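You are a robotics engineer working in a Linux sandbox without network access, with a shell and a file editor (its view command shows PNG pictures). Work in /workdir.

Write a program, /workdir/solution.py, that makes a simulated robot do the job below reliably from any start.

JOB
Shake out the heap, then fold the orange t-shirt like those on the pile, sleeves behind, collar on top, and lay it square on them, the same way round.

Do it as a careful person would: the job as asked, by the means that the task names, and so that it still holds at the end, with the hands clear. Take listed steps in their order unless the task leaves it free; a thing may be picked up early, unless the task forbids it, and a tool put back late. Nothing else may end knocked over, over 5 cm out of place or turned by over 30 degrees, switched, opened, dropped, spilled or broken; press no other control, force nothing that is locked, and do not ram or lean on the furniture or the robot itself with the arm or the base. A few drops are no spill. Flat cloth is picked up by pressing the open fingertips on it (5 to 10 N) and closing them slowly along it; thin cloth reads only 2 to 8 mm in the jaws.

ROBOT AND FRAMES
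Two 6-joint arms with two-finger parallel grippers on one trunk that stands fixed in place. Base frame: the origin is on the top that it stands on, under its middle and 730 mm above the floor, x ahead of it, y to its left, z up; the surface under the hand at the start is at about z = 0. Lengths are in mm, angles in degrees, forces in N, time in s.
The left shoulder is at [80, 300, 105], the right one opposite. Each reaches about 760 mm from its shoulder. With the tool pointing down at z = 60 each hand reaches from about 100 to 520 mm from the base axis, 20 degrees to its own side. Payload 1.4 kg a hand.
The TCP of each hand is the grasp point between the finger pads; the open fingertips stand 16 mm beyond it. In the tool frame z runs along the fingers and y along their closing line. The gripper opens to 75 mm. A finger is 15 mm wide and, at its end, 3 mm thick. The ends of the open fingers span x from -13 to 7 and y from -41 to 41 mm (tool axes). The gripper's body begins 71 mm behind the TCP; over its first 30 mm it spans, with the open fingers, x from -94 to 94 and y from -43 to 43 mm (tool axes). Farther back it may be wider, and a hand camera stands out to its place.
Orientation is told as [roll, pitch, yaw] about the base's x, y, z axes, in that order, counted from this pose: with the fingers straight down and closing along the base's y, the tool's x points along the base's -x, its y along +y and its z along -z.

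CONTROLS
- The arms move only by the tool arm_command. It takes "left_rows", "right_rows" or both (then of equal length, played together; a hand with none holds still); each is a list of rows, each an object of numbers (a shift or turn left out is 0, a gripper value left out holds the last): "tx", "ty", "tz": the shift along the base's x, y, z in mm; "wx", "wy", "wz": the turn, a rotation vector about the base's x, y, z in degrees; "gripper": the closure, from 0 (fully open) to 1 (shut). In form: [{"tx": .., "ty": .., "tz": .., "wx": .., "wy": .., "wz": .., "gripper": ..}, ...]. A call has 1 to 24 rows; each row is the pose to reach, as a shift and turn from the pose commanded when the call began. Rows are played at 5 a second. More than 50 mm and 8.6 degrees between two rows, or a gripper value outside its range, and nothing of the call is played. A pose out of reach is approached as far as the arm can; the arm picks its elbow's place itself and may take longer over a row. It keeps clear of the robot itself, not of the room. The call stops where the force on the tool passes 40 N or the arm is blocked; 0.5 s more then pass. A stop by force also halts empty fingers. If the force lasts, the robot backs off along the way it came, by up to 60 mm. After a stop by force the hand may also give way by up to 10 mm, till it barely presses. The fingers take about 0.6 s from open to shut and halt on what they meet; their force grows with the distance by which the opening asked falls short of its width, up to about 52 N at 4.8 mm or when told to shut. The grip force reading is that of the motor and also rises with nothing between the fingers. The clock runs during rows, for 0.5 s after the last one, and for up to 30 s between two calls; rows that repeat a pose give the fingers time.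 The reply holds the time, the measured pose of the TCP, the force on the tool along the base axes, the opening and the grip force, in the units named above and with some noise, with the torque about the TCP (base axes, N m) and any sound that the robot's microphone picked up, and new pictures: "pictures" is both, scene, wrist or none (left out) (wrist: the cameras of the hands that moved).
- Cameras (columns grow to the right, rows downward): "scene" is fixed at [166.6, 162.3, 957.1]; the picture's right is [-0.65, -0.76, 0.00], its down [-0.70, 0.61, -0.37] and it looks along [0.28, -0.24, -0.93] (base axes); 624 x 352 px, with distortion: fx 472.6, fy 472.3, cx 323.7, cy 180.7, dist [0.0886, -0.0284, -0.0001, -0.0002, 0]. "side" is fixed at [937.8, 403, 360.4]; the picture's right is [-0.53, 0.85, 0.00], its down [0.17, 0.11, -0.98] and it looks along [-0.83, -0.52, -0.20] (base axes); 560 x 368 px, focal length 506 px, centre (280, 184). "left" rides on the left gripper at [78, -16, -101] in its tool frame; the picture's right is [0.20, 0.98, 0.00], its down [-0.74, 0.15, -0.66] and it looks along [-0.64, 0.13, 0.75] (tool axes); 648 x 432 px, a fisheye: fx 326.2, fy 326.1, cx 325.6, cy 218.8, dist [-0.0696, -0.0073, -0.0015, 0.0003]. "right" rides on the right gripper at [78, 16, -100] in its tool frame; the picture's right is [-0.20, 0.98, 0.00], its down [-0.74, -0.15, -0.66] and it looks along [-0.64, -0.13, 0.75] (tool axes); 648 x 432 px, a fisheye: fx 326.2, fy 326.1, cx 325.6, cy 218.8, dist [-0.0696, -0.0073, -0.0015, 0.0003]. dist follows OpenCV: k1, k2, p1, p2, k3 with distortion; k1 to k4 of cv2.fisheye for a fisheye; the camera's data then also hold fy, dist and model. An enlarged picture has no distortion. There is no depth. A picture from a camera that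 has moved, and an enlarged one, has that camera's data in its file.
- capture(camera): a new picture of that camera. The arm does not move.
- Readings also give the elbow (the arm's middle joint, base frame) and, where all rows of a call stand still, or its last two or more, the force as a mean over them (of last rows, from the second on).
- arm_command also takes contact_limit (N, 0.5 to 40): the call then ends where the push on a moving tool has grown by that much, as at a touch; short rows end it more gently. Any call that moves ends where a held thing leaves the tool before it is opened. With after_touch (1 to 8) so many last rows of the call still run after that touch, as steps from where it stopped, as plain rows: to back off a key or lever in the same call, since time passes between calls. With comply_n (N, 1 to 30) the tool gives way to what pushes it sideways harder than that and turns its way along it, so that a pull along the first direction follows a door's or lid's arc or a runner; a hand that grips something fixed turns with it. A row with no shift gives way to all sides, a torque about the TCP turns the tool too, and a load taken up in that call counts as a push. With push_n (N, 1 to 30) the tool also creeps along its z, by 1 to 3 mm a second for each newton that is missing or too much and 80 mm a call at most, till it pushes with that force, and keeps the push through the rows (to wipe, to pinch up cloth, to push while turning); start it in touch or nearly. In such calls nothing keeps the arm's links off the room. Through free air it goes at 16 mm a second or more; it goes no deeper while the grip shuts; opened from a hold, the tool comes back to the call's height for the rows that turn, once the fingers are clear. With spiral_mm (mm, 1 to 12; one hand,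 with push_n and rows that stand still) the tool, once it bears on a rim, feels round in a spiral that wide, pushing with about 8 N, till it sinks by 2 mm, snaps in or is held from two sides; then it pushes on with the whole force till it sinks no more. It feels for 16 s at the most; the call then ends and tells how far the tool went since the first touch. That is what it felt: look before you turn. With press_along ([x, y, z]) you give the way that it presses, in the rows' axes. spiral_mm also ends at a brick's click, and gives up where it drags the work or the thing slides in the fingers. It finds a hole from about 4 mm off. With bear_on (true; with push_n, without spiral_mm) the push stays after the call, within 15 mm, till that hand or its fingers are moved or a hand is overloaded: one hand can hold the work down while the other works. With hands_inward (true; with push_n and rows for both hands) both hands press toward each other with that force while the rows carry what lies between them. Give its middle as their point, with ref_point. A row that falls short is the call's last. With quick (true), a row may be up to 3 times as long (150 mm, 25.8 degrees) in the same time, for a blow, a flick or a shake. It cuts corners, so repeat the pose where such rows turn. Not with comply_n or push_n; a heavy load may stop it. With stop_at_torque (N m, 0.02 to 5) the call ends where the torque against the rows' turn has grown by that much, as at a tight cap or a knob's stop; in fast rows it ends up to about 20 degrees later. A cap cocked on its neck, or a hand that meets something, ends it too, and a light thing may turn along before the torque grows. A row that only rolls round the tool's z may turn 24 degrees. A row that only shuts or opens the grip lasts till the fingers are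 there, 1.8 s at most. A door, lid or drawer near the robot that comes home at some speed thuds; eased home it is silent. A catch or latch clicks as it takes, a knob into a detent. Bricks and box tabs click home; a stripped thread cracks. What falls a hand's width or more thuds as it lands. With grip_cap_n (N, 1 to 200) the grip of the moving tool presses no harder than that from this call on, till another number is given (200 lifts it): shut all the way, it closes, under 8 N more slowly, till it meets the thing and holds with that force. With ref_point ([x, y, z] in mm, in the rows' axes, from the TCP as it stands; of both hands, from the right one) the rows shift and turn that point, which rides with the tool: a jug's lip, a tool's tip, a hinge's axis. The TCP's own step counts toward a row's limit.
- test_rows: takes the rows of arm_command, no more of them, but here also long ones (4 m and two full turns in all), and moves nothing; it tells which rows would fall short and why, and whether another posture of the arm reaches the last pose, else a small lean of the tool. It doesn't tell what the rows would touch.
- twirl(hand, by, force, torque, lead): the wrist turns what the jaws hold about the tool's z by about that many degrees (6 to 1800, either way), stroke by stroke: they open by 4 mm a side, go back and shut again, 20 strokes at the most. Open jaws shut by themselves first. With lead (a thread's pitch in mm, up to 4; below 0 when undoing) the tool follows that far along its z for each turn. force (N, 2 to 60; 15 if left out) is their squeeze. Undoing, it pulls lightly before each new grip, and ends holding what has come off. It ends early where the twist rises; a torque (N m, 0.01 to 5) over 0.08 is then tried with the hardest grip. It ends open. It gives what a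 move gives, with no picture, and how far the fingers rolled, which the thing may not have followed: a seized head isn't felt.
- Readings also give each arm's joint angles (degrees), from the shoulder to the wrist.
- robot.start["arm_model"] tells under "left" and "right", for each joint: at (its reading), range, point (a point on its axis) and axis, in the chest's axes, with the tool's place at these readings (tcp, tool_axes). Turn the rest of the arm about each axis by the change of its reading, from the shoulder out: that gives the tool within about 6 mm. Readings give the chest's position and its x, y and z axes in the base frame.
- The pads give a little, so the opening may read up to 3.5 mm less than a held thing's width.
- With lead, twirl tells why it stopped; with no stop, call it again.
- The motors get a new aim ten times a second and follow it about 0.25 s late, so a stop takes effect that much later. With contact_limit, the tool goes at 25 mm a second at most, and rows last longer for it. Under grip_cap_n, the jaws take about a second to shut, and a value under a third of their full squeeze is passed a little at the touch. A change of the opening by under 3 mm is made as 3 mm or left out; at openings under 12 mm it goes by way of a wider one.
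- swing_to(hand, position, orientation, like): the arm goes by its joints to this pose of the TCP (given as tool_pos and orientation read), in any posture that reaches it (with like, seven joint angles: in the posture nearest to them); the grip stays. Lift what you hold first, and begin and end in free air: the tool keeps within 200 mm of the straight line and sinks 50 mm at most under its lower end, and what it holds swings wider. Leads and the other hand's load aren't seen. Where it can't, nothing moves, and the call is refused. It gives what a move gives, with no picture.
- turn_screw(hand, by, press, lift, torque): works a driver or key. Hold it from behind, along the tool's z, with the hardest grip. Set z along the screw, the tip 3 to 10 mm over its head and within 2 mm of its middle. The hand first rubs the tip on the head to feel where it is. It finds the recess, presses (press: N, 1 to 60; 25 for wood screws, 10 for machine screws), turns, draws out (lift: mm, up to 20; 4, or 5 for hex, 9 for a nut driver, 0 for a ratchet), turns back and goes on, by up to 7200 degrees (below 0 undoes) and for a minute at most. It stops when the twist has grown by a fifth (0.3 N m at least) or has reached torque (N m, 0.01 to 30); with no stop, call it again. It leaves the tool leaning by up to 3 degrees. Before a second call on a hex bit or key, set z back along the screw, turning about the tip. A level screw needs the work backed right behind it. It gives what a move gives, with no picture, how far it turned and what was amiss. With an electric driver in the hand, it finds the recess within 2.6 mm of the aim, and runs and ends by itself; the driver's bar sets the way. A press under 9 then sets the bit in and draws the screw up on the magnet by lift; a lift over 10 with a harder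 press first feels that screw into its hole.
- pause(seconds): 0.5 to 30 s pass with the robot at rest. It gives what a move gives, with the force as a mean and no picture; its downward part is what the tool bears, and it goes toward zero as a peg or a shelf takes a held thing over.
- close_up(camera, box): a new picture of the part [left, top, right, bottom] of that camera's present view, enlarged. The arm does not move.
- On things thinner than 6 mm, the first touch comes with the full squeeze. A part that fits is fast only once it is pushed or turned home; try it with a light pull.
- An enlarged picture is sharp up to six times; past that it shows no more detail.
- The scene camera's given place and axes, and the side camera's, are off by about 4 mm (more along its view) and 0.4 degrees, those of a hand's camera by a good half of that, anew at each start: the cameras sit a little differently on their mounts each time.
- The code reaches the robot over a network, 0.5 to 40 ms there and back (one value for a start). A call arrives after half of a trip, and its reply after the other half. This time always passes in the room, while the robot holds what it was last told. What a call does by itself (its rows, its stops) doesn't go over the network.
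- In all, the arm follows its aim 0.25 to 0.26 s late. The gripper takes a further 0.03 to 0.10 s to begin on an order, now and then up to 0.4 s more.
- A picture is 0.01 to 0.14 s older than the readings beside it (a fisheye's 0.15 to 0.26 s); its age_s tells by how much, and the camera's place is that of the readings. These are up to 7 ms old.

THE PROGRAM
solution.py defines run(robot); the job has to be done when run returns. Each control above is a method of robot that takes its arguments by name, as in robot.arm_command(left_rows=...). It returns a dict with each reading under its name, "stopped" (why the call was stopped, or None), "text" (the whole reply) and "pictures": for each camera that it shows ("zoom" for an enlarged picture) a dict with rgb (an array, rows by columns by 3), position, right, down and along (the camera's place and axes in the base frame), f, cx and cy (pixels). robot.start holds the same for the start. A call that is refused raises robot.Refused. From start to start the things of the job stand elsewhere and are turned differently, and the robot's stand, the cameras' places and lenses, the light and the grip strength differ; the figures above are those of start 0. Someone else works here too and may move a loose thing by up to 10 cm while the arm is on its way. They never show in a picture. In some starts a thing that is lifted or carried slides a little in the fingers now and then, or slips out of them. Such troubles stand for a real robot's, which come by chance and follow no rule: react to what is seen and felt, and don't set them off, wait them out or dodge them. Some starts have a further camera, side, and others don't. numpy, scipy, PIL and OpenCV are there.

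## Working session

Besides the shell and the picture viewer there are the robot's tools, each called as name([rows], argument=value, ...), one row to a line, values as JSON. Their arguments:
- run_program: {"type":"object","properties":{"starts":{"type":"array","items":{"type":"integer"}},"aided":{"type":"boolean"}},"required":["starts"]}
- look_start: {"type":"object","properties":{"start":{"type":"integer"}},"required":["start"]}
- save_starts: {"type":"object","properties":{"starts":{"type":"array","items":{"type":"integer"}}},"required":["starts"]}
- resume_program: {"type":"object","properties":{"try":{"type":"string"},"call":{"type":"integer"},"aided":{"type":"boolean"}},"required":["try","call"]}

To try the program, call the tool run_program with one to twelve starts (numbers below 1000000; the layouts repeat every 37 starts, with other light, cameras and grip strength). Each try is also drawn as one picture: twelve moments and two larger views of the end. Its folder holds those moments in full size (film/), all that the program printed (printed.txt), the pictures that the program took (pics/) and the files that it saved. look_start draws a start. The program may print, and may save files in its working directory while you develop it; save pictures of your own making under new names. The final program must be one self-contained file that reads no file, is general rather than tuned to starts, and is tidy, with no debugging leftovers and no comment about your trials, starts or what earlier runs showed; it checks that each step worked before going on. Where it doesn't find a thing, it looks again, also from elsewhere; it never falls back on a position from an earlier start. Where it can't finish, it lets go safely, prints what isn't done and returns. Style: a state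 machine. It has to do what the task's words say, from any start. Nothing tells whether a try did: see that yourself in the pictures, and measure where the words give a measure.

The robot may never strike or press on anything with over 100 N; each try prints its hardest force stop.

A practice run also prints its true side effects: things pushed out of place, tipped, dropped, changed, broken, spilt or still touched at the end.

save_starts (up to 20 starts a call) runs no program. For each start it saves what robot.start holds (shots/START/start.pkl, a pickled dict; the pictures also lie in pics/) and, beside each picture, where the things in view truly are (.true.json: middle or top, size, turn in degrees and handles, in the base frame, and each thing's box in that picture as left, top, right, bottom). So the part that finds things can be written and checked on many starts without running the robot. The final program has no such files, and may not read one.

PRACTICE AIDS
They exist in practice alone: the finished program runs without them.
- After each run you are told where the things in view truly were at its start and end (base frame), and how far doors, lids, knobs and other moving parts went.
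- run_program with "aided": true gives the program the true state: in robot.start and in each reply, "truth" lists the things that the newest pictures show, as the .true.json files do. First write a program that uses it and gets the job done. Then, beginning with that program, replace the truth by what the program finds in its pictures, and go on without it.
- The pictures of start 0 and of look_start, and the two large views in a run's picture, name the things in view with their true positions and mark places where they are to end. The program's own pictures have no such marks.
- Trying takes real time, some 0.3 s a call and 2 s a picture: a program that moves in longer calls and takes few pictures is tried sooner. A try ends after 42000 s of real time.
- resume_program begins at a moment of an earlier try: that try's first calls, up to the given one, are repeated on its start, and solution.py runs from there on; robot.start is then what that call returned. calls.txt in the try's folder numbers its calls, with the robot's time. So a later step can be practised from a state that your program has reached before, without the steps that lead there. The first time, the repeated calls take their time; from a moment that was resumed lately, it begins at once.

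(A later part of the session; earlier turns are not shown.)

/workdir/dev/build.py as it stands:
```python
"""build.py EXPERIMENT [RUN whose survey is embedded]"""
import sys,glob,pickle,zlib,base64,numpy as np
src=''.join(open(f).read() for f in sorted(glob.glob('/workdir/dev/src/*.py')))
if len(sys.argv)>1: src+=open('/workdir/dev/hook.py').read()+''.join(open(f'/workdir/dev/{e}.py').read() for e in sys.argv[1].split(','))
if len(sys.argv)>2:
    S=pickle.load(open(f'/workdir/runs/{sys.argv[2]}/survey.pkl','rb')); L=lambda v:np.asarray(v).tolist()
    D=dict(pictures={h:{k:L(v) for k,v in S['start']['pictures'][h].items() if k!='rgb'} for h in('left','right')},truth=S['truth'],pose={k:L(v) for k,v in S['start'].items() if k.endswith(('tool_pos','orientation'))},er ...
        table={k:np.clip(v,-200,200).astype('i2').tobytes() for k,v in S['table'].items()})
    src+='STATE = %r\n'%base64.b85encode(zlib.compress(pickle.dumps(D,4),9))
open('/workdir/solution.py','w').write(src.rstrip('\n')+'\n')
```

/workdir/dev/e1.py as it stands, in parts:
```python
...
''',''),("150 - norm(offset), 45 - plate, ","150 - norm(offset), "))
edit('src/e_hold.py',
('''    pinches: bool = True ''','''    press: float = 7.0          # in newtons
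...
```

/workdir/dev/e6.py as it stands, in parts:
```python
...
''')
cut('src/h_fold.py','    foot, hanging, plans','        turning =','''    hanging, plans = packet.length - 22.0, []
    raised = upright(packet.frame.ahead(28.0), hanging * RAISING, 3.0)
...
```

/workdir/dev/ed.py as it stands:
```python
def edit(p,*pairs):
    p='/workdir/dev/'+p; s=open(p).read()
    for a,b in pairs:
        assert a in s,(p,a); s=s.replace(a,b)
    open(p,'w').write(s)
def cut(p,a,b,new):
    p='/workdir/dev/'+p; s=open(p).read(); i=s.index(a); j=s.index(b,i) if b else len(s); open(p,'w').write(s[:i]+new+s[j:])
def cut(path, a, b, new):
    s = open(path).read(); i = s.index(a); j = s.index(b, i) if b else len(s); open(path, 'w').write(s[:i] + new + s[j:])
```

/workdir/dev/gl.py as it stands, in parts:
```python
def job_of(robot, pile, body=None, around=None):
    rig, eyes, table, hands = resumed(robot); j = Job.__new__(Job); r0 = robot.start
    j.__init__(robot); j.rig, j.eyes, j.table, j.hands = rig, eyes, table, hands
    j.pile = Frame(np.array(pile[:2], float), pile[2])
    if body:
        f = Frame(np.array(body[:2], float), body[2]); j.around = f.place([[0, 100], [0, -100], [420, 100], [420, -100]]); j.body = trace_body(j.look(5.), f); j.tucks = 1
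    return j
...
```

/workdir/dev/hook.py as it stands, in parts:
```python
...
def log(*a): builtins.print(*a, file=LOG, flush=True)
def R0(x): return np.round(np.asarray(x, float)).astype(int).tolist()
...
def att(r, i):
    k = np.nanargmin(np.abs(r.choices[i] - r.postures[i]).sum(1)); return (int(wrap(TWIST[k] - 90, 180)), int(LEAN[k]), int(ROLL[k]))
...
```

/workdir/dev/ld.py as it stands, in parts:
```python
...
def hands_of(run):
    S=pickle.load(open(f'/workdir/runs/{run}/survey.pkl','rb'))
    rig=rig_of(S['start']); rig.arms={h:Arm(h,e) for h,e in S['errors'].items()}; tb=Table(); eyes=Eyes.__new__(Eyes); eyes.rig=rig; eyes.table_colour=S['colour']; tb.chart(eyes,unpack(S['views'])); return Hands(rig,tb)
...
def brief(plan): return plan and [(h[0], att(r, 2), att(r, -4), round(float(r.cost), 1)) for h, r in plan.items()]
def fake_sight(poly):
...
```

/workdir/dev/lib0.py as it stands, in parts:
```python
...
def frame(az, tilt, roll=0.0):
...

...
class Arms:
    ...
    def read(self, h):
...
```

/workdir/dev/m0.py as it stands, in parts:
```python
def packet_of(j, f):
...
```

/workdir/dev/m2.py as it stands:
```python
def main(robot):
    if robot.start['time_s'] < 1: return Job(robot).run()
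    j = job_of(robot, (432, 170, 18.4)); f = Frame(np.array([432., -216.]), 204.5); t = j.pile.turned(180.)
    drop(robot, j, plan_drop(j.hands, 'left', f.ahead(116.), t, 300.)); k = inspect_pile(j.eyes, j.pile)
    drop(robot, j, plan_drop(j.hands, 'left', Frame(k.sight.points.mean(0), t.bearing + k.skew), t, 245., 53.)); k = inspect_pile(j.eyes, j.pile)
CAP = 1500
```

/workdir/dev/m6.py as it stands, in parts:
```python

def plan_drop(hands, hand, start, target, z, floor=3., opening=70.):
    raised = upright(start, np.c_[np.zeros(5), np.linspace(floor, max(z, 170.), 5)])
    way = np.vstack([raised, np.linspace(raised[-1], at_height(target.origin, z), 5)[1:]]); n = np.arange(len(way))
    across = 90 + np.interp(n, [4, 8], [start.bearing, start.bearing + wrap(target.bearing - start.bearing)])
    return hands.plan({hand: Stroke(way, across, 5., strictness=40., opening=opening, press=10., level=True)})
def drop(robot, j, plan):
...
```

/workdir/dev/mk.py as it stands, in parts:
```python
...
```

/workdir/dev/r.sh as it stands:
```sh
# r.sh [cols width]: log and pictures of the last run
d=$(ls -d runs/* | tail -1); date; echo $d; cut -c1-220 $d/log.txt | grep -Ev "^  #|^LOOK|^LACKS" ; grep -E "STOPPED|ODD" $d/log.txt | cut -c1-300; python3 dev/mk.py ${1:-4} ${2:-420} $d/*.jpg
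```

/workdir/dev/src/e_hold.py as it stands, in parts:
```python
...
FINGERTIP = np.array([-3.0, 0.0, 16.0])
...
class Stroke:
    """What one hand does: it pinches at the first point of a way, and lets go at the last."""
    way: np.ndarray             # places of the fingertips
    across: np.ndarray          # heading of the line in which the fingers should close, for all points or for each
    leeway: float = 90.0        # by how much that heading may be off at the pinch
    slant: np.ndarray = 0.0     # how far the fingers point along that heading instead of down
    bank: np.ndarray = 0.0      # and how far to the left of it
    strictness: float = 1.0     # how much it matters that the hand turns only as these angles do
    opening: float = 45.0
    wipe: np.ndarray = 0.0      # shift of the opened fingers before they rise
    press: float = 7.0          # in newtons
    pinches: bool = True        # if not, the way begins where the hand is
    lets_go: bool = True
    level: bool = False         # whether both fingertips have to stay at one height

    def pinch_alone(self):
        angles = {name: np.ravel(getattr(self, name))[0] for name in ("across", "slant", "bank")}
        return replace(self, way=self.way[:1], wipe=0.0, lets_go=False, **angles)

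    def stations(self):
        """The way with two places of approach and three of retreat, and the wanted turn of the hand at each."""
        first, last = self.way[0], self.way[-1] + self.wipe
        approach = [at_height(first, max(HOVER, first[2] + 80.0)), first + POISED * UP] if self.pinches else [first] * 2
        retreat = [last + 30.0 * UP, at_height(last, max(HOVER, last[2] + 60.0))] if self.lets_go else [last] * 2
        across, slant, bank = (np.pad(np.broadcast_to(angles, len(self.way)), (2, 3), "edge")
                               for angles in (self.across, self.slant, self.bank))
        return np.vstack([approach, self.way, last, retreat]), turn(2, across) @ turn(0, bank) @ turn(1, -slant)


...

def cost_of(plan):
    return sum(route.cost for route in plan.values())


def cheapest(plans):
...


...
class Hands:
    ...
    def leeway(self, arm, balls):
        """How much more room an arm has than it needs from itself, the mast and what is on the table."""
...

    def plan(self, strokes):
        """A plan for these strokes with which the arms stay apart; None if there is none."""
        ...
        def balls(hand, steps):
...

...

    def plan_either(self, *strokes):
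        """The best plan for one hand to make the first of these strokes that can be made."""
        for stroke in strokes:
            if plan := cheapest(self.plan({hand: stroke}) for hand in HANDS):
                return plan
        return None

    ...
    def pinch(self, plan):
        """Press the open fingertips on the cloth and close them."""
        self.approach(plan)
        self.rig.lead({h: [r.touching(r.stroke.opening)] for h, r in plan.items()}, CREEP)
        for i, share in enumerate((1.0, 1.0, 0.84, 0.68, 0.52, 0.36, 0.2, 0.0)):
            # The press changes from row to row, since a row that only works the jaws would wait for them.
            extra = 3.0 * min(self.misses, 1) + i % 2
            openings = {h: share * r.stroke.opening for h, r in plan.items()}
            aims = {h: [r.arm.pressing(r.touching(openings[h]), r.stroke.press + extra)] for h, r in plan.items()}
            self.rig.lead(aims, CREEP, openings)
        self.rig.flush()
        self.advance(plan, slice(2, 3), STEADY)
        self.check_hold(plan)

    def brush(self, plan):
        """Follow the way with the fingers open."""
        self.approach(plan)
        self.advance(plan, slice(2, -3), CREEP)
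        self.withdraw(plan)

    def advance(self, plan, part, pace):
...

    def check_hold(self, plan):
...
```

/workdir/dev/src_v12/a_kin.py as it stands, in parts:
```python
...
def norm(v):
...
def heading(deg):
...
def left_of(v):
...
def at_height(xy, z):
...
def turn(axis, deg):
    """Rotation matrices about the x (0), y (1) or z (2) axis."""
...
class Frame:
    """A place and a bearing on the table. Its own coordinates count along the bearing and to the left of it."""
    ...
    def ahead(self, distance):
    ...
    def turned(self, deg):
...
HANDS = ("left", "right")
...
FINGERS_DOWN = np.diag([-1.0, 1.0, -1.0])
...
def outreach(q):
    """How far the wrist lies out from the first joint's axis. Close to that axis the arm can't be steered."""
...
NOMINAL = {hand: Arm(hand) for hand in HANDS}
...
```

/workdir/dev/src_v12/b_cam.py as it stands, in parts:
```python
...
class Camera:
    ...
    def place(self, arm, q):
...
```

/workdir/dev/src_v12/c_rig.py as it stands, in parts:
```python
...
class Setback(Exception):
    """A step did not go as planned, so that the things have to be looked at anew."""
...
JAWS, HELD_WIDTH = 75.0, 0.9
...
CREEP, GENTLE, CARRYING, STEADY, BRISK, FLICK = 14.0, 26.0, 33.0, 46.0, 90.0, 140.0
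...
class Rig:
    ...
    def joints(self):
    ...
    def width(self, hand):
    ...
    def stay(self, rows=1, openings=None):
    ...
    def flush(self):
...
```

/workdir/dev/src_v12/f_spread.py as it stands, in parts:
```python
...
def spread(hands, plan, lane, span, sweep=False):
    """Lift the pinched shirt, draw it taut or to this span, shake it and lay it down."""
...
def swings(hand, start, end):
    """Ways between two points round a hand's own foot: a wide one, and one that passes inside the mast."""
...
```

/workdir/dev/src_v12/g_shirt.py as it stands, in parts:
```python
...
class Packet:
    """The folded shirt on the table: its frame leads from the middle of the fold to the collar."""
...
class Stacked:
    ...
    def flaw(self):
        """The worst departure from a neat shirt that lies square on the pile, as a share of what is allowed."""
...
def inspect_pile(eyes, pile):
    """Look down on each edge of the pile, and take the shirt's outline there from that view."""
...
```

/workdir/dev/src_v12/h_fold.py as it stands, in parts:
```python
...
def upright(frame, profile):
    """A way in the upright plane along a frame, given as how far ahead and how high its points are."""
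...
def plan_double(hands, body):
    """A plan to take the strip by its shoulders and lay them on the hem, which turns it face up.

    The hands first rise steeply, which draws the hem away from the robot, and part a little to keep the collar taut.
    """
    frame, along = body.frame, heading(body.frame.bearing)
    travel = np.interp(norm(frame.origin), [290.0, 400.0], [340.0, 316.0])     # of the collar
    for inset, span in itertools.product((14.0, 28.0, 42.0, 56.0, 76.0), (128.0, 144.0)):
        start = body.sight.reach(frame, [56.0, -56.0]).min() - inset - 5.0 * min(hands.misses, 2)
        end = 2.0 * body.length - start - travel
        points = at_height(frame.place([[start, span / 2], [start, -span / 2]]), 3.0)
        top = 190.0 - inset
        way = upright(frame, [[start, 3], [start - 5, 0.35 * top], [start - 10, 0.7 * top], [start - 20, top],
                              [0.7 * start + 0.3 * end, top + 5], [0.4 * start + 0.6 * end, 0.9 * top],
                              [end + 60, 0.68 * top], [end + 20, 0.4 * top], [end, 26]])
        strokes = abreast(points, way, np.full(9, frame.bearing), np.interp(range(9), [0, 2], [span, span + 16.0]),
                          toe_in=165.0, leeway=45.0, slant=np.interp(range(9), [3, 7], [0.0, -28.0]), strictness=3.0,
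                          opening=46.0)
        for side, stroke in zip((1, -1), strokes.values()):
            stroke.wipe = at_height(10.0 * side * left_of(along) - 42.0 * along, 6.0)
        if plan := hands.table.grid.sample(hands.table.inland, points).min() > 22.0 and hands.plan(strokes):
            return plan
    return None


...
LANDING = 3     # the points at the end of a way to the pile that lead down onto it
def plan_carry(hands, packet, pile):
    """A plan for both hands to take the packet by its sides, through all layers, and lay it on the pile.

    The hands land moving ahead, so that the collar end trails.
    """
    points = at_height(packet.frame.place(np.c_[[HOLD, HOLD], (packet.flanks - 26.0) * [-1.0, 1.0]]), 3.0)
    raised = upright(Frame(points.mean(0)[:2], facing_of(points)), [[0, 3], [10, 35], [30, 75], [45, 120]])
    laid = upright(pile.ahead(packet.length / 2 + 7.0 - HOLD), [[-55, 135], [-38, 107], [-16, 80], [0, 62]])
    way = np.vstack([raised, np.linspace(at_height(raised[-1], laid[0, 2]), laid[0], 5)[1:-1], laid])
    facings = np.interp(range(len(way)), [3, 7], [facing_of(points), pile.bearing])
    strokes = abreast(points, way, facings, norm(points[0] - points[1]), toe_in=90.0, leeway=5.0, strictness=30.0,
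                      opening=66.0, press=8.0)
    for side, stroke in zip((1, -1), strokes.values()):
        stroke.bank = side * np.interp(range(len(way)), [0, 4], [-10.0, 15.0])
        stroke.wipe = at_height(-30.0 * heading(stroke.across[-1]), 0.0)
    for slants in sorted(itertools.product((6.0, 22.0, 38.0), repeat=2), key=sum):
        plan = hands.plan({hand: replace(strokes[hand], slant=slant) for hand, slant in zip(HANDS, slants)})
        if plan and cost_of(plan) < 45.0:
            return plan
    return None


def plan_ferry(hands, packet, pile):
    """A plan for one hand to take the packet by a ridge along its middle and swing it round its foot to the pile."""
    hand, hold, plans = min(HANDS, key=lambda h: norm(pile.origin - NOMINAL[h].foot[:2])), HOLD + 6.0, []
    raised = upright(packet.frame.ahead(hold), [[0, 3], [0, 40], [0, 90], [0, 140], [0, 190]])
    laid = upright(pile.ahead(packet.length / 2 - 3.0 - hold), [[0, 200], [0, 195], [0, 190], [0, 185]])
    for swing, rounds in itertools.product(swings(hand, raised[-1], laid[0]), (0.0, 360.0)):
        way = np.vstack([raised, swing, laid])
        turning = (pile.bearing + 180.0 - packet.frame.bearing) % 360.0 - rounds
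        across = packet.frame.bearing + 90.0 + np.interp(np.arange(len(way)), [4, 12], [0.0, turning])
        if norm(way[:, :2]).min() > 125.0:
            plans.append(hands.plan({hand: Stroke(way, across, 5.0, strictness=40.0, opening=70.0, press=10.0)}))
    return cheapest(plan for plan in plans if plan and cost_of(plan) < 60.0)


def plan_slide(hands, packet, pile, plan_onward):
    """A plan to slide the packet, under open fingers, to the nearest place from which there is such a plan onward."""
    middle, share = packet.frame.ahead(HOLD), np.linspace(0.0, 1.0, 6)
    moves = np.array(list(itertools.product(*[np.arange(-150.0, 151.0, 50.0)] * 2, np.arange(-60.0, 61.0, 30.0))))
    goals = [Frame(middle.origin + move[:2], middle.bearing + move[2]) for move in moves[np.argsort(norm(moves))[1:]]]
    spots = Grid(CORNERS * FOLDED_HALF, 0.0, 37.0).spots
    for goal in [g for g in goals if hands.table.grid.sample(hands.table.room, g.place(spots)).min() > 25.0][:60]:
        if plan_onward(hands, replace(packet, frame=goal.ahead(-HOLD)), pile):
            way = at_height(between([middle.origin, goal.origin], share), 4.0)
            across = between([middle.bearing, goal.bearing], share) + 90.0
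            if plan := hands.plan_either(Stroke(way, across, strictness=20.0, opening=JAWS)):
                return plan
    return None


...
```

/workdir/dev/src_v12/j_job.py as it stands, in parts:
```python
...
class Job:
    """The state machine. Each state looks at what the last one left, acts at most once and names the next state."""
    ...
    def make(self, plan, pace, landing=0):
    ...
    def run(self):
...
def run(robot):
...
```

View /workdir/dev/m.png

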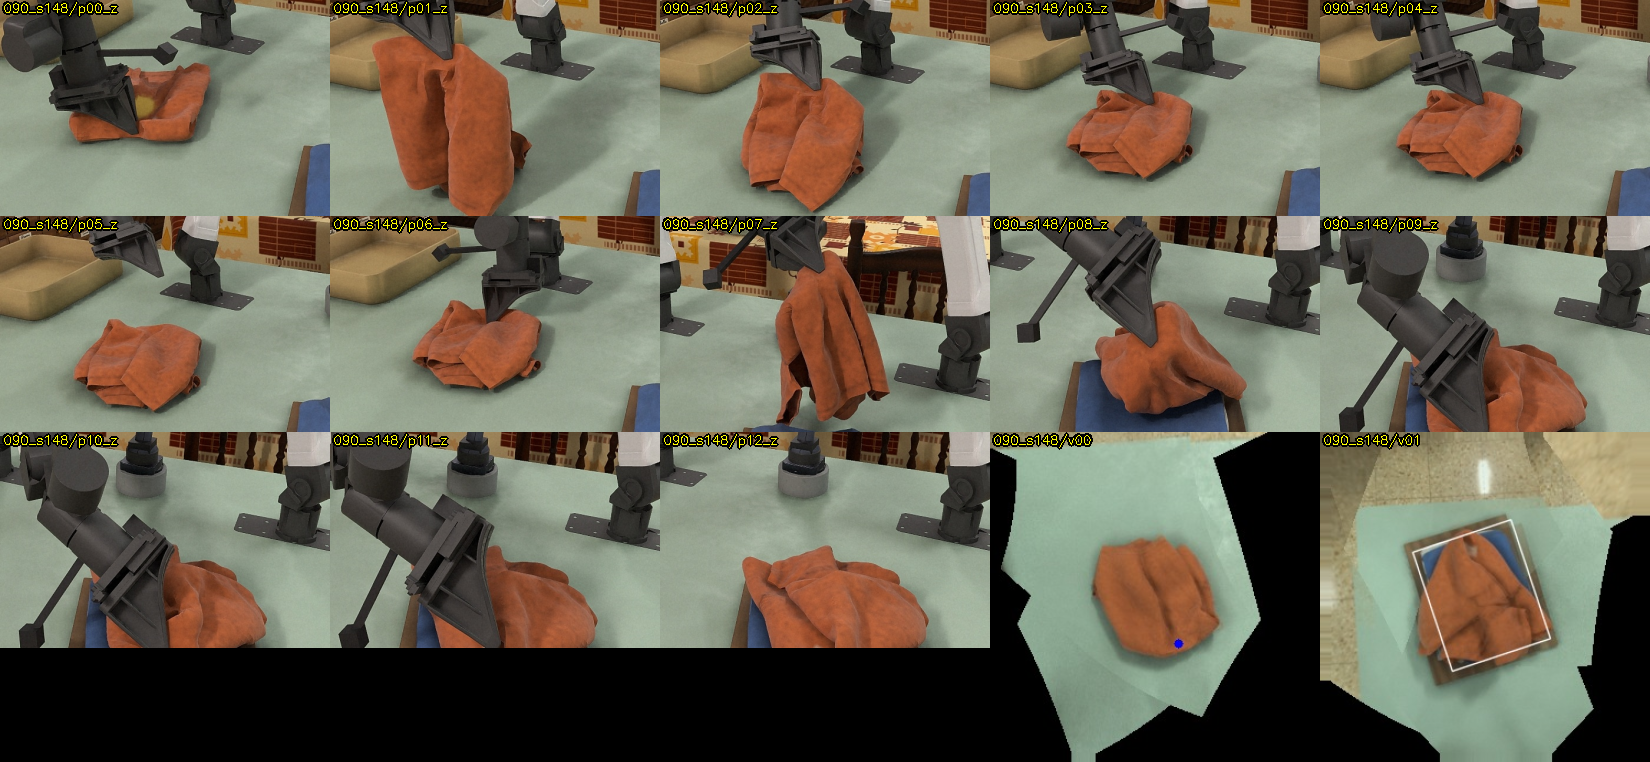

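```bash
cd /workdir/dev; python3 - <<'E'
exec(open('ld.py').read()); exec(open('m6.py').read())
H=hands_of('075_start148'); f = Frame(np.array([432., -216.]), 204.5); t=Frame(np.array([432.,170.]),198.4)
for z in (245,300): print(brief(plan_drop(H,'right',f.ahead(116.),t,z)), brief(plan_drop(H,'left',t,t,z,53.)))
E
sed -i "s/'left', f.ahead(116.)/'right', f.ahead(116.)/" m2.py; cd ..; python3 dev/build.py m0,trace,gl,x1,m1,m6,m2 075_start148
```

```text
[('r', (0, -30, 0), (0, -80, 0), 25.9)] [('l', (0, -40, 0), (0, -50, 0), 12.4)]
[('r', (0, -30, 0), (0, -80, 0), 25.4)] [('l', (0, -40, 0), (0, -60, 0), 16.9)]
```

```bash
cd /workdir/dev; cat > m2.py <<'E'
def main(robot):
    if robot.start['time_s'] < 1: return Job(robot).run()
    j = job_of(robot, (432, 170, 18.4)); f = Frame(np.array([432., -216.]), 204.5); t = j.pile.turned(180.)
    j.make(plan_carry(j.hands, packet_of(j, f), j.pile), CARRYING, LANDING); k = inspect_pile(j.eyes, j.pile)
    for z in (300., 245.):
        drop(robot, j, plan_drop(j.hands, 'left', Frame(k.sight.points.mean(0), t.bearing + k.skew).ahead(6.), t, z, 53.)); k = inspect_pile(j.eyes, j.pile)
        if k.flaw() > 1.3: break
CAP = 1500
E
cd ..; python3 dev/build.py m0,trace,gl,x1,m1,m6,m2 075_start148
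```

```text
(no output)
```

resume_program(try="075_start148", call=230, aided=true)

```text
start 148: the program ran to its end; ended at 483 s after 58 calls; force stops 0; side effects: none; picture: runs/092_start148/film.png
truly, at the start (base frame, mm): orange t-shirt middle [396.0, -240.0, 32.0], its own corners (two of the hem, then the upper outer ends) [[386.0, -284.0, 2.0], [380.0, -221.0, 1.0], [374.0, -143.0, 1.0], [458.0, -262.0, 1.0]], the middle of its top edge [379.0, -210.0, 51.0], 20% lying open; folded blue t-shirt middle [431.0, 169.0, 39.0], turned 108.0 degrees; folded white t-shirt middle [429.0, 171.0, 18.0], turned 105.0 degrees; linen board middle [431.0, 175.0, 4.0], turned 107.0 degrees; small wash basket middle [172.0, -657.0, 33.0], turned 94.0 degrees
truly, at the end (base frame, mm): orange t-shirt middle [433.0, 171.0, 65.0], its own corners (two of the hem, then the upper outer ends) [[373.0, 135.0, 66.0], [398.0, 171.0, 84.0], [396.0, 169.0, 63.0], [426.0, 170.0, 93.0]], the middle of its top edge [319.0, 119.0, 50.0], 28% lying open; folded blue t-shirt middle [431.0, 169.0, 39.0], turned 108.0 degrees; folded white t-shirt middle [429.0, 171.0, 18.0], turned 105.0 degrees; linen board middle [431.0, 175.0, 4.0], turned 107.0 degrees
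```

```bash
cd /workdir; sh dev/r.sh 4 360
```

```text
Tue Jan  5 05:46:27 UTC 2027
runs/092_start148
PACKET [431, -216] 204.7 [232, 201] short -8 fill 0.95
PINCH [('l', (0, 0, 0), (0, 0, 0), 0.0), ('r', (0, -20, 0), (0, -20, 0), 1.7)] [22, 6]
OVERHANG far,left,near,right [8, 11, 8, 10] b [2, 2, 5, 1] skew -2 fill 0.91 collar -14 5.9 sh -10 cr 0.11 flaw 0.83 True 88.0
NOTE pulls [(0, -5), (0, -13), (0, -5)] [94, 100, 102, 104, 104, 101] [103, 102, 102, 100, 102, 104]
PINCH [('l', (0, -40, 0), (0, -60, 0), 16.9)] [0]
OVERHANG far,left,near,right [10, 10, 14, -6] b [3, 2, 10, 2] skew 2 fill 0.87 collar -5 5.8 sh -8 cr 0.17 flaw 0.95 True 99.0
NOTE pulls [(3, 22), (-4, 21), (8, 8)] [103, 104, 103, 98, 94, 90] [87, 87, 83, 81, 83, 85]
PINCH [('l', (0, -40, 0), (0, -50, 0), 12.4)] [0]
OVERHANG far,left,near,right [-4, 5, 18, -6] b [6, 7, 5, 5] skew 2 fill 0.85 collar -5 4.0 sh -3 cr 0.16 flaw 0.74 True 102.0
NOTE pulls [(14, 16), (2, 37), (7, -15)] [98, 96, 92, 87, 82, 85] [88, 87, 83, 81, 80, 82]
```

View /workdir/dev/m.png

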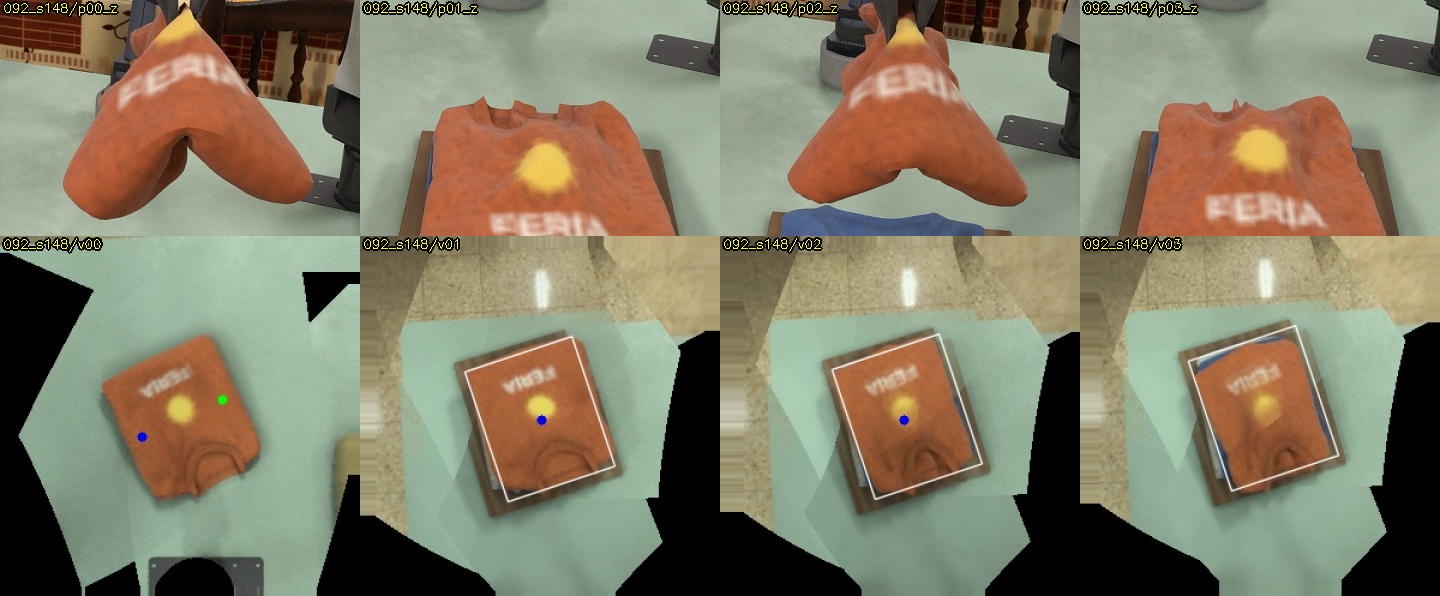

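```bash
cd /workdir/dev; cat > t52.py <<'E'
exec(open('/workdir/dev/ld.py').read())
C={189:((-118,261,92.7),(365,174,160.7)),191:((121,-529,172.7),(410,-189,212.5)),202:((197,-555,178.8),(426,-139,205.1)),210:((-153,180,147.8),(360,144,142.6)),215:((-173,157,139.4),(387,76,134.8)),217:((-64,479,57.8),(400,130,210.))}
F=lambda t:Frame(np.array(t[:2],float),t[2])
if __name__=='__main__':
  for s,(pl,pk) in C.items():
    H=hands_of(f'089_start{s}'); pile,f=F(pl),F(pk); hand='left' if pl[1]>0 else 'right'; arm=H.rig.arms[hand]; print(s,hand,'j4 off %.1f'%arm.offsets[3])
    def ok(frame,z,roll):   # lean>0: toward the fold
        out=[]
        for tw in (0,180):
            L=np.arange(-100,101,10.); axes=turn(2,frame.bearing)@turn(0,roll)@turn(1,-L)@turn(2,tw)@FINGERS_DOWN; q=arm.joints(at_height(frame.origin,z)-axes@FINGERTIP,axes); g=~np.isnan(q[:,0]); g[g]=H.leeway(arm,arm.balls(q[g]))>0
            out.append(''.join('#' if x else '|' if l==0 else '.' for x,l in zip(g,L)))
        return ' '.join(out)
    print('  pinch   ',ok(f.ahead(116).turned(180),3.,0))
    sg=np.sign(left_of(heading(pile.bearing))@(pile.origin-arm.foot[:2]))
    for z in (220,245,280): print('  z',z,'  ',ok(pile,z,0),'   roll8',ok(pile,z,8*sg))
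E
python3 t52.py; grep -h BODY ../runs/089_start217/log.txt | tail -1
```

```text
189 left j4 off 1.2
  pinch    .......#####......... ..........|..........
  z 220    ..........|.......... ..........|..........    roll8 ..........|.......... ..........|..........
  z 245    ..........|.......... ..........|..........    roll8 ..........|.......... ..........|..........
  z 280    ..........|.......... ..........|..........    roll8 ..........|.......... ..........|..........
191 right j4 off -0.9
  pinch    .......#######....... ..........|..........
  z 220    ..........|.......... ..........|..........    roll8 ..........|.......... ..........|..........
  z 245    ..........|.......... ..........|..........    roll8 ..........|.......... ..........|..........
  z 280    ..........|.......... ..........|..........    roll8 ..........|.......... ..........|..........
202 right j4 off 1.3
  pinch    .......#######....... ..........|..........
  z 220    ..........|.......... ..........|..........    roll8 ....#####.|.......... ....#####.|..........
  z 245    ..........|.......... ..........|..........    roll8 .....#....|.......... .....##...|..........
  z 280    ..........|.......... ..........|..........    roll8 ..........|.......... ..........|..........
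210 left j4 off 0.8
  pinch    .......#####......... ..........|..........
  z 220    ..........|.......... ..........|..........    roll8 ..........|..###..... ..........|..#.......
  z 245    ..........|.......... ..........|..........    roll8 ..........|.......... ..........|..........
  z 280    ..........|.......... ..........|..........    roll8 ..........|.......... ..........|..........
215 left j4 off 1.8
  pinch    .......#######....... ..........|..........
  z 220    ..........|.......... ..........|..........    roll8 ..........|.......... ..........|..........
  z 245    ..........|.......... ..........|..........    roll8 ..........|.......... ..........|..........
  z 280    ..........|.......... ..........|..........    roll8 ..........|.......... ..........|..........
217 left j4 off 1.6
  pinch    .......########...... ........######.......
  z 220    ..........|.......... ..........|..........    roll8 ..........|.......... ..........|..........
  z 245    ..........|.......... ..........|..........    roll8 ..........|.......... ..........|..........
  z 280    ..........|.......... ..........|..........    roll8 ..........|.......... ..........|..........
BODY [131, 18] 26 len 377 k 2.5 [76, 75, 71, 84, 89, 95, 95] [75, 80, 84, 82, 82, 77, 67]
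```

```bash
cd /workdir/dev; cat > t53.py <<'E'
__name__='x'; exec(open('/workdir/dev/t52.py').read())
C[217]=(C[217][0],(347,123,206.))
for s,(pl,pk) in C.items():
    H=hands_of(f'089_start{s}'); pile,f=F(pl),F(pk); hand='left' if pl[1]>0 else 'right'; arm=H.rig.arms[hand]; print(s,hand)
    def ok(frame,z,roll):
        out=[]
        for tw in (0,180):
            L=np.arange(-100,101,10.); axes=turn(2,frame.bearing)@turn(0,roll)@turn(1,-L)@turn(2,tw)@FINGERS_DOWN; q=arm.joints(at_height(frame.origin,z)-axes@FINGERTIP,axes); g=~np.isnan(q[:,0]); g[g]=(H.leeway(arm,arm.balls(q[g]))>0)&(outreach(q[g])>50)
            out.append(''.join('#' if x else '|' if l==0 else '.' for x,l in zip(g,L)))
        return ' '.join(out)
    sg=np.sign(left_of(heading(pile.bearing))@(pile.origin-arm.foot[:2]))
    print('  pinch   ',ok(f.ahead(116).turned(180+90*sg),3.,0))
    for z in (180,220,260,300,350): print('  z',z,'  ',ok(pile.turned(90*sg),z,0))
E
python3 t53.py
```

```text
189 left
  pinch    .......######........ ......########.......
  z 180    ..........|..###..... ..........|..........
  z 220    ..........|..####.... ..........|..........
  z 260    ..........|...###.... ..........|..........
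  z 300    ..........|...###.... ..........|..........
  z 350    ..........|....##.... ..........|..........
191 right
  pinch    .......#####......... ......########.......
  z 180    ..........|#######... ..........|..........
  z 220    ..........|..######.. ..........|..........
  z 260    ..........|...#####.. ..........|..........
  z 300    ..........|....#####. ..........|..........
  z 350    ..........|.....##### ..........|..........
202 right
  pinch    .......#######....... ......########.......
  z 180    ..........|#######... ..........|..........
  z 220    ..........|.#######.. ..........|..........
  z 260    ..........|..#######. ..........|..........
  z 300    ..........|...######. ..........|..........
  z 350    ..........|....###### ..........|..........
210 left
  pinch    .......########...... ........######.......
  z 180    ..........|####...... ..........|..........
  z 220    ..........|.###...... ..........|..........
  z 260    ..........|...#...... ..........|..........
  z 300    ..........|.......... ..........|..........
  z 350    ..........|.......... ..........|..........
215 left
  pinch    .......########...... ........######.......
  z 180    ..........|######.... ..........|..........
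  z 220    ..........|.#####.... ..........|..........
  z 260    ..........|..####.... ..........|..........
  z 300    ..........|...###.... ..........|..........
  z 350    ..........|....##.... ..........|..........
217 left
  pinch    ..........|.......... .......######........
  z 180    ..........|#######... ..........|..........
  z 220    ..........|.######... ..........|..........
  z 260    ..........|..#####... ..........|..........
  z 300    ..........|...####... ..........|..........
  z 350    ..........|.....###.. ..........|..........
```

```bash
cd /workdir/dev; sed -i 's/floor=3., opening=70.):/floor=3., opening=70., twist=90.):/; s/across = 90 + np.interp/across = twist + np.interp/' m6.py; cat > m2.py <<'E'
def main(robot):
    if robot.start['time_s'] < 1: return Job(robot).run()
    j = job_of(robot, (432, 170, 18.4)); f = Frame(np.array([432., -216.]), 204.5); t = Frame(np.array([330., -200.]), 120.)
    for z, hold in ((250., 112.), (200., 112.)):
        drop(robot, j, plan_drop(j.hands, 'right', f.ahead(hold), t, z, twist=0.)); f = packet_of(j, t.ahead(-112.)).frame
CAP = 1500
E
python3 - <<'E'
exec(open('ld.py').read()); exec(open('m6.py').read())
H=hands_of('075_start148'); f = Frame(np.array([432., -216.]), 204.5); t=Frame(np.array([330., -200.]), 120.)
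print(brief(plan_drop(H,'right',f.ahead(116.),t,250,twist=0.)), brief(plan_drop(H,'right',t,t,200,twist=0.)))
E
cd ..; python3 dev/build.py m0,trace,gl,x1,m1,m6,m2 075_start148
```

```text
[('r', (0, -20, 0), (-45, -50, 0), 182.8)] [('r', (0, -30, 0), (0, -30, 0), 3.7)]
```

resume_program(try="075_start148", call=230, aided=true)

```text
start 148: the program ran to its end; ended at 443 s after 33 calls; force stops 0; side effects: none; picture: runs/093_start148/film.png
truly, at the start (base frame, mm): orange t-shirt middle [396.0, -240.0, 32.0], its own corners (two of the hem, then the upper outer ends) [[386.0, -284.0, 2.0], [380.0, -221.0, 1.0], [374.0, -143.0, 1.0], [458.0, -262.0, 1.0]], the middle of its top edge [379.0, -210.0, 51.0], 20% lying open; folded blue t-shirt middle [431.0, 169.0, 39.0], turned 108.0 degrees; folded white t-shirt middle [429.0, 171.0, 18.0], turned 105.0 degrees; linen board middle [431.0, 175.0, 4.0], turned 107.0 degrees; small wash basket middle [172.0, -657.0, 33.0], turned 94.0 degrees
truly, at the end (base frame, mm): orange t-shirt middle [331.0, -205.0, 16.0], its own corners (two of the hem, then the upper outer ends) [[328.0, -176.0, 5.0], [335.0, -169.0, 7.0], [368.0, -163.0, 14.0], [337.0, -193.0, 33.0]], the middle of its top edge [312.0, -119.0, 2.0], 28% lying open; folded blue t-shirt middle [431.0, 169.0, 39.0], turned 108.0 degrees; folded white t-shirt middle [429.0, 171.0, 18.0], turned 105.0 degrees; linen board middle [431.0, 175.0, 4.0], turned 107.0 degrees
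```

```bash
cd /workdir; sh dev/r.sh 3 400
```

```text
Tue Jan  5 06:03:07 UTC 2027
runs/093_start148
PINCH [('r', (0, -20, 0), (-45, -50, 0), 183.6)] [0]
PACKET [380, -311] 114.8 [257, 227] short -9 fill 0.67
PINCH [('r', (0, -30, 0), (0, -30, 0), 3.7)] [0]
PACKET [351, -304] 105.6 [215, 219] short 26 fill 0.80
```

View /workdir/dev/m.png

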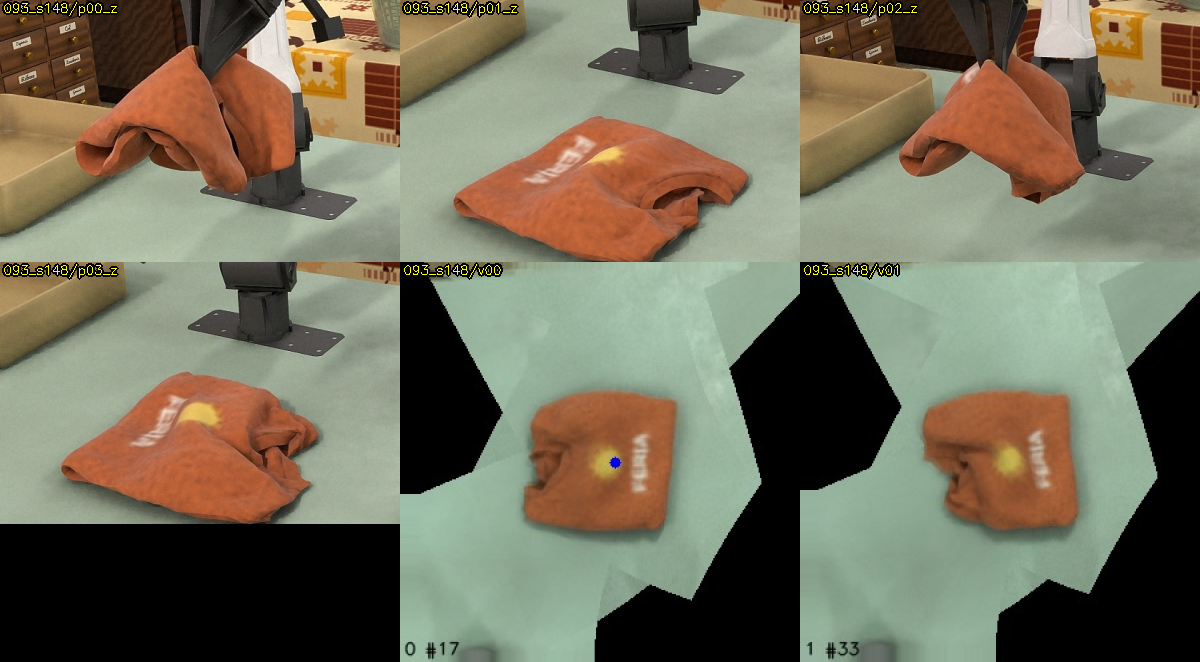

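```bash
cd /workdir/dev; grep -A3 -m1 "^PINCH" ../runs/092*/log.txt | cut -c1-170; for r in 089_start{186,195,203,205,218} 075_start*; do :; done; python3 - <<'E'
import glob,re
for d in sorted(glob.glob('/workdir/runs/075*')+glob.glob('/workdir/runs/089*')):
    L=open(d+'/log.txt').read().split('\n')
    for i,l in enumerate(L):
        if l.startswith('STATE stack -> SQ'):
            j=max(k for k in range(i) if L[k].startswith('PINCH'))
            if "'l'" in L[j] and "'r'" in L[j]:
                o=next((x for x in L[i:] if x.startswith('OVERH')),''); p=[x for x in L[:i] if x.startswith('PACKET')][-1]
                print(d[-12:],p[7:42],L[j][6:].replace(' ',''),[re.findall(r' w([\d.]+)',x) for x in L[j:i] if x.startswith('  #')][-3:-1],o[-22:])
E
```

```text
PINCH [('l', (0, 0, 0), (0, 0, 0), 0.0), ('r', (0, -20, 0), (0, -20, 0), 1.7)] [22, 6]
  #8 t=407.8 (+6.5, 24 rows, real 32) l [292, -189, 33] F[1, 1, 8] w55.2 r [354, -328, 20] F[1, 1, 6] w55.6  
  #9 t=409.9 (+2.1, 5 rows, real 55) l [298, -200, 30] F[1, 0, 9] w8.4 r [349, -318, 22] F[0, 3, 10] w9.2  
  #10 t=410.8 (+0.9, 2 rows, real 68) l [297, -201, 37] F[0, 0, 1] w8.0 r [350, -318, 24] F[-2, 2, 3] w9.2  
075_start148 [432, -216] 204.5 [232, 200] short  [('l',(0,0,0),(0,0,0),0.0),('r',(0,-20,0),(0,-20,0),1.7)][22,6] [['8.0', '6.8'], ['8.0', '6.8']] 6 flaw 1.16 True 105.0
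075_start149 [418, -229] 200.1 [224, 191] short  [('l',(0,-10,0),(0,-10,0),0.4),('r',(0,-20,0),(0,-20,0),1.7)][22,6] [['8.2', '7.8'], ['8.2', '7.8']] 2 flaw 0.65 True 104.0
075_start158 [439, -279] 211.7 [234, 202] short  [('l',(0,10,0),(0,10,-15),19.6),('r',(0,-10,0),(0,-10,0),0.4)][22,6] [['7.5', '7.3'], ['7.5', '7.3']] 1 flaw 1.30 True 106.0
075_start163 [406, -205] 190.9 [214, 200] short  [('l',(0,-30,0),(0,-30,0),7.9),('r',(0,-10,0),(0,-10,0),0.4)][6,6] [['8.4', '7.6'], ['8.4', '7.6']] .0 flaw 0.54 True 93.0
075_start174 [378, -187] 201.8 [214, 171] short  [('l',(0,0,0),(0,0,-15),17.2),('r',(0,-20,0),(0,-20,0),5.9)][6,6] [['8.2', '6.2'], ['8.2', '6.2']] .2 flaw 0.73 True 91.0
075_start181 [443, -224] 207.3 [227, 209] short  [('l',(0,-10,0),(0,-10,0),0.4),('r',(0,-30,0),(0,-30,0),3.8)][22,6] [['4.9', '7.8'], ['4.9', '7.8']]  flaw 1.60 False 105.0
089_start186 [430, -226] 194.0 [219, 189] short  [('l',(0,-50,0),(0,-30,-15),29.7),('r',(0,-20,0),(0,-20,0),1.7)][6,6] [['8.3', '9.9'], ['8.3', '9.9']] 10 flaw 0.55 True 95.0
089_start195 [441, -273] 221.6 [242, 190] short  [('r',(0,-20,0),(0,-20,0),3.6),('l',(0,-10,0),(0,0,0),4.0)][6,38] [['4.8', '7.2'], ['4.8', '7.2']] 5 flaw 0.91 True 106.0
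089_start203 [366, -162] 194.8 [213, 181] short  [('r',(0,0,0),(0,0,15),4.4),('l',(0,-20,0),(0,-20,0),2.7)][6,6] [['8.4', '7.8'], ['8.4', '7.8']] 36 flaw 1.50 True 94.0
089_start205 [405, -220] 183.0 [226, 191] short  [('l',(0,-30,0),(0,-30,0),5.7),('r',(0,-10,0),(0,-10,0),0.4)][6,6] [['8.2', '8.2'], ['8.2', '8.2']] 23 flaw 0.97 True 91.0
089_start218 [429, -234] 216.0 [241, 208] short  [('l',(0,0,0),(0,-10,-15),8.9),('r',(0,-30,0),(0,-30,0),3.8)][22,6] [['4.0', '6.8'], ['4.0', '6.8']] 5 flaw 1.21 True 109.0
```

```bash
cd /workdir/dev; python3 - <<'E'
from ed import *
edit('src/e_hold.py',
("    pinches: bool = True        #","    thickness: float = 0.0      # the least that the jaws should hold\n    pinches: bool = True        #"),
("""        self.advance(plan, slice(2, 3), STEADY)
        self.check_hold(plan)
""","""        self.advance(plan, slice(2, 3), STEADY)
        self.rig.flush()
        if self.misses < 2 and any(self.rig.width(hand) < route.stroke.thickness for hand, route in plan.items()):
            self.rig.stay(2, dict.fromkeys(plan, JAWS))
            self.advance(plan, slice(1, None, -1), GENTLE)
            raise Setback("a hand has not caught all layers")
        self.check_hold(plan)
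"""),
("""    def plan_either(self, *strokes):
        \"\"\"The best plan for one hand to make the first of these strokes that can be made.\"\"\"
        for stroke in strokes:
            if plan := cheapest(self.plan({hand: stroke}) for hand in HANDS):
""","""    def plan_either(self, *strokes):
        \"\"\"The best plan for one hand to make the first of these strokes that can be made.\"\"\"
        for stroke in strokes:
            if plan := cheapest(self.plan({hand: stroke}) for hand in hands_for(stroke.way[0])):
"""),
("def cost_of(plan):","""def hands_for(point):
    \"\"\"The hands that can get to a point, the nearer one first. The other would have to pass behind the mast.\"\"\"
    return sorted(HANDS, key=lambda hand: -NOMINAL[hand].side * point[1])[:2 if point[0] > 60.0 else 1]


def cost_of(plan):"""))
edit('src/h_fold.py',
("    travel = np.interp(norm(frame.origin), [290.0, 400.0], [340.0, 316.0])     # of the collar\n",""),
("        end = 2.0 * body.length - start - travel\n","        end = 2.0 * body.length - start - np.interp(inset, [14.0, 42.0], [306.0, 336.0])\n"),
("opening=66.0, press=8.0)","opening=66.0, press=8.0, thickness=5.5)"),
("""        plan = hands.plan({hand: replace(strokes[hand], slant=slant) for hand, slant in zip(HANDS, slants)})
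""","""        plan = hands.plan({hand: replace(strokes[hand], slant=np.interp(range(len(way)), [0, 3], [6.0, slant]))
                           for hand, slant in zip(HANDS, slants)})
"""))
cut('src/h_fold.py','def plan_ferry','def plan_slide','''def plan_ferry(hands, packet, pile):
    """A plan for one hand to take the packet by a ridge across it and swing it round its foot to the pile.

    The packet hangs like a roof, and would curl under if it were lowered so. It is let go where it can still spread.
    """
    hand, hold, plans = hands_for(pile.origin)[0], 0.54 * packet.length, []
    for height in (290.0, 260.0, 230.0):
        raised = upright(packet.frame.ahead(hold), [[0, 3], [0, 40], [0, 90], [0, 140], [0, 180]])
        laid = upright(pile.ahead(packet.length / 2 - hold), np.linspace([0, 200], [0, height], 3))
        for swing, rounds in itertools.product(swings(hand, raised[-1], laid[0]), (0.0, 360.0)):
            way = np.vstack([raised, swing, laid])
            turning = (pile.bearing + 180.0 - packet.frame.bearing) % 360.0 - rounds
            across = packet.frame.bearing + np.interp(np.arange(len(way)), [4, 12], [0.0, turning])
            stroke = Stroke(way, across, 5.0, strictness=20.0, opening=70.0, press=10.0, thickness=4.0, level=True)
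            plans.append(norm(way[:, :2]).min() > 125.0 and hands.plan({hand: stroke}))
        if plan := cheapest(plan for plan in plans if plan and cost_of(plan) < 60.0):
            return plan
    return None


''')
E
cat > t54.py <<'E'
__name__='x'; exec(open('/workdir/dev/t52.py').read()); __name__='__main__'
C[217]=(C[217][0],(347,123,206.))
def one(s):
    pl,pk=C[s]; H=hands_of(f'089_start{s}'); pile,g=F(pl),F(pk); P=Packet(fake_sight(g.place([[0,96],[0,-96],[220,-88],[220,88]])),g,220.,192.,np.array([94.,94.])); t=time.time()
    p=plan_ferry(H,P,pile)
    if p: r,=p.values(); print(s,int(r.stroke.way[-1,2]),brief(p),' '.join(str(att(r,i)).replace(' ','') for i in range(2,len(r.postures)-3)),'%.0fs'%(time.time()-t),flush=True)
    else:
        sl=plan_slide(H,P,pile,plan_ferry); S=sl and next(iter(sl.values())).stroke; print(s,'slide',brief(sl),S and (R0(S.way[-1]-S.way[0]),S.across[-1]-S.across[0]),'%.0fs'%(time.time()-t),flush=True)
import multiprocessing as mp
with mp.Pool(2) as p: p.map(one,list(C),1)
E
OMP_NUM_THREADS=1 python3 t54.py; for s in 189 202 210; do grep -B6 -m1 "STATE stack" ../runs/089_start$s/log.txt | grep -o " w[0-9.]*" | tr -d '\n'; echo; done; grep -o " w[0-9.]*" ../runs/093*/log.txt | tr -d '\n'
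```

```text
189 slide [('l', (0, 0, 0), (0, 0, 0), 0.0)] ([0, 0, 0], np.float64(-30.0)) 1s
191 slide [('r', (0, 0, 0), (0, 0, 0), 0.0)] ([0, 0, 0], np.float64(-30.0)) 3s
202 290 [('r', (0, -20, 0), (0, -40, 0), 50.2)] (0,-20,0) (0,-20,0) (0,-20,0) (0,-20,0) (0,-20,-15) (0,-20,-15) (0,-20,0) (0,-20,0) (0,-20,0) (0,-20,0) (0,-20,0) (0,-30,0) (0,-40,0) (0,-40,0) (0,-40,0) 1s
210 290 [('l', (0, -30, 0), (-15, -40, 0), 34.1)] (0,-30,0) (0,-30,0) (-15,-30,0) (-15,-30,0) (-15,-30,0) (-15,-30,0) (-15,-30,0) (-15,-30,0) (-15,-30,0) (-15,-30,0) (-15,-30,0) (-15,-30,0) (-15,-40,0) (-15,-40,0) (-15,-40,0) 0s
215 290 [('l', (0, -30, 0), (-15, -40, 0), 34.0)] (0,-30,0) (0,-30,0) (-15,-30,0) (-15,-30,0) (-15,-30,0) (-15,-30,0) (-15,-30,0) (-15,-30,0) (-15,-30,0) (-15,-30,0) (-15,-30,0) (-15,-30,0) (-15,-40,0) (-15,-40,0) (-15,-40,0) 0s
217 slide [('l', (0, 0, 0), (0, 0, 0), 0.0)] ([0, 0, 0], np.float64(60.0)) 25s
 w9.9 w0.0 w9.9 w0.0 w9.4 w0.0 w9.1 w0.0 w9.1 w0.0 w0.0 w0.0
 w0.0 w11.2 w0.0 w10.9 w0.0 w10.5 w0.0 w9.9 w0.0 w9.9 w0.0 w0.0
 w8.6 w0.0 w8.6 w0.0 w8.0 w0.0 w7.6 w0.0 w0.0 w0.0
 w0.0 w10.0 w0.0 w10.0 w0.0 w9.2 w0.0 w9.2 w0.0 w75.2 w0.0 w0.0 w0.0 w0.0 w0.0 w0.0 w0.0 w0.0 w0.0 w0.0 w0.0 w8.8 w0.0 w8.8 w0.0 w8.8 w0.0 w74.8 w0.0 w0.0 w0.0 w0.0 w0.0 w0.0 w0.0 w0.0 w0.0 w0.0
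```

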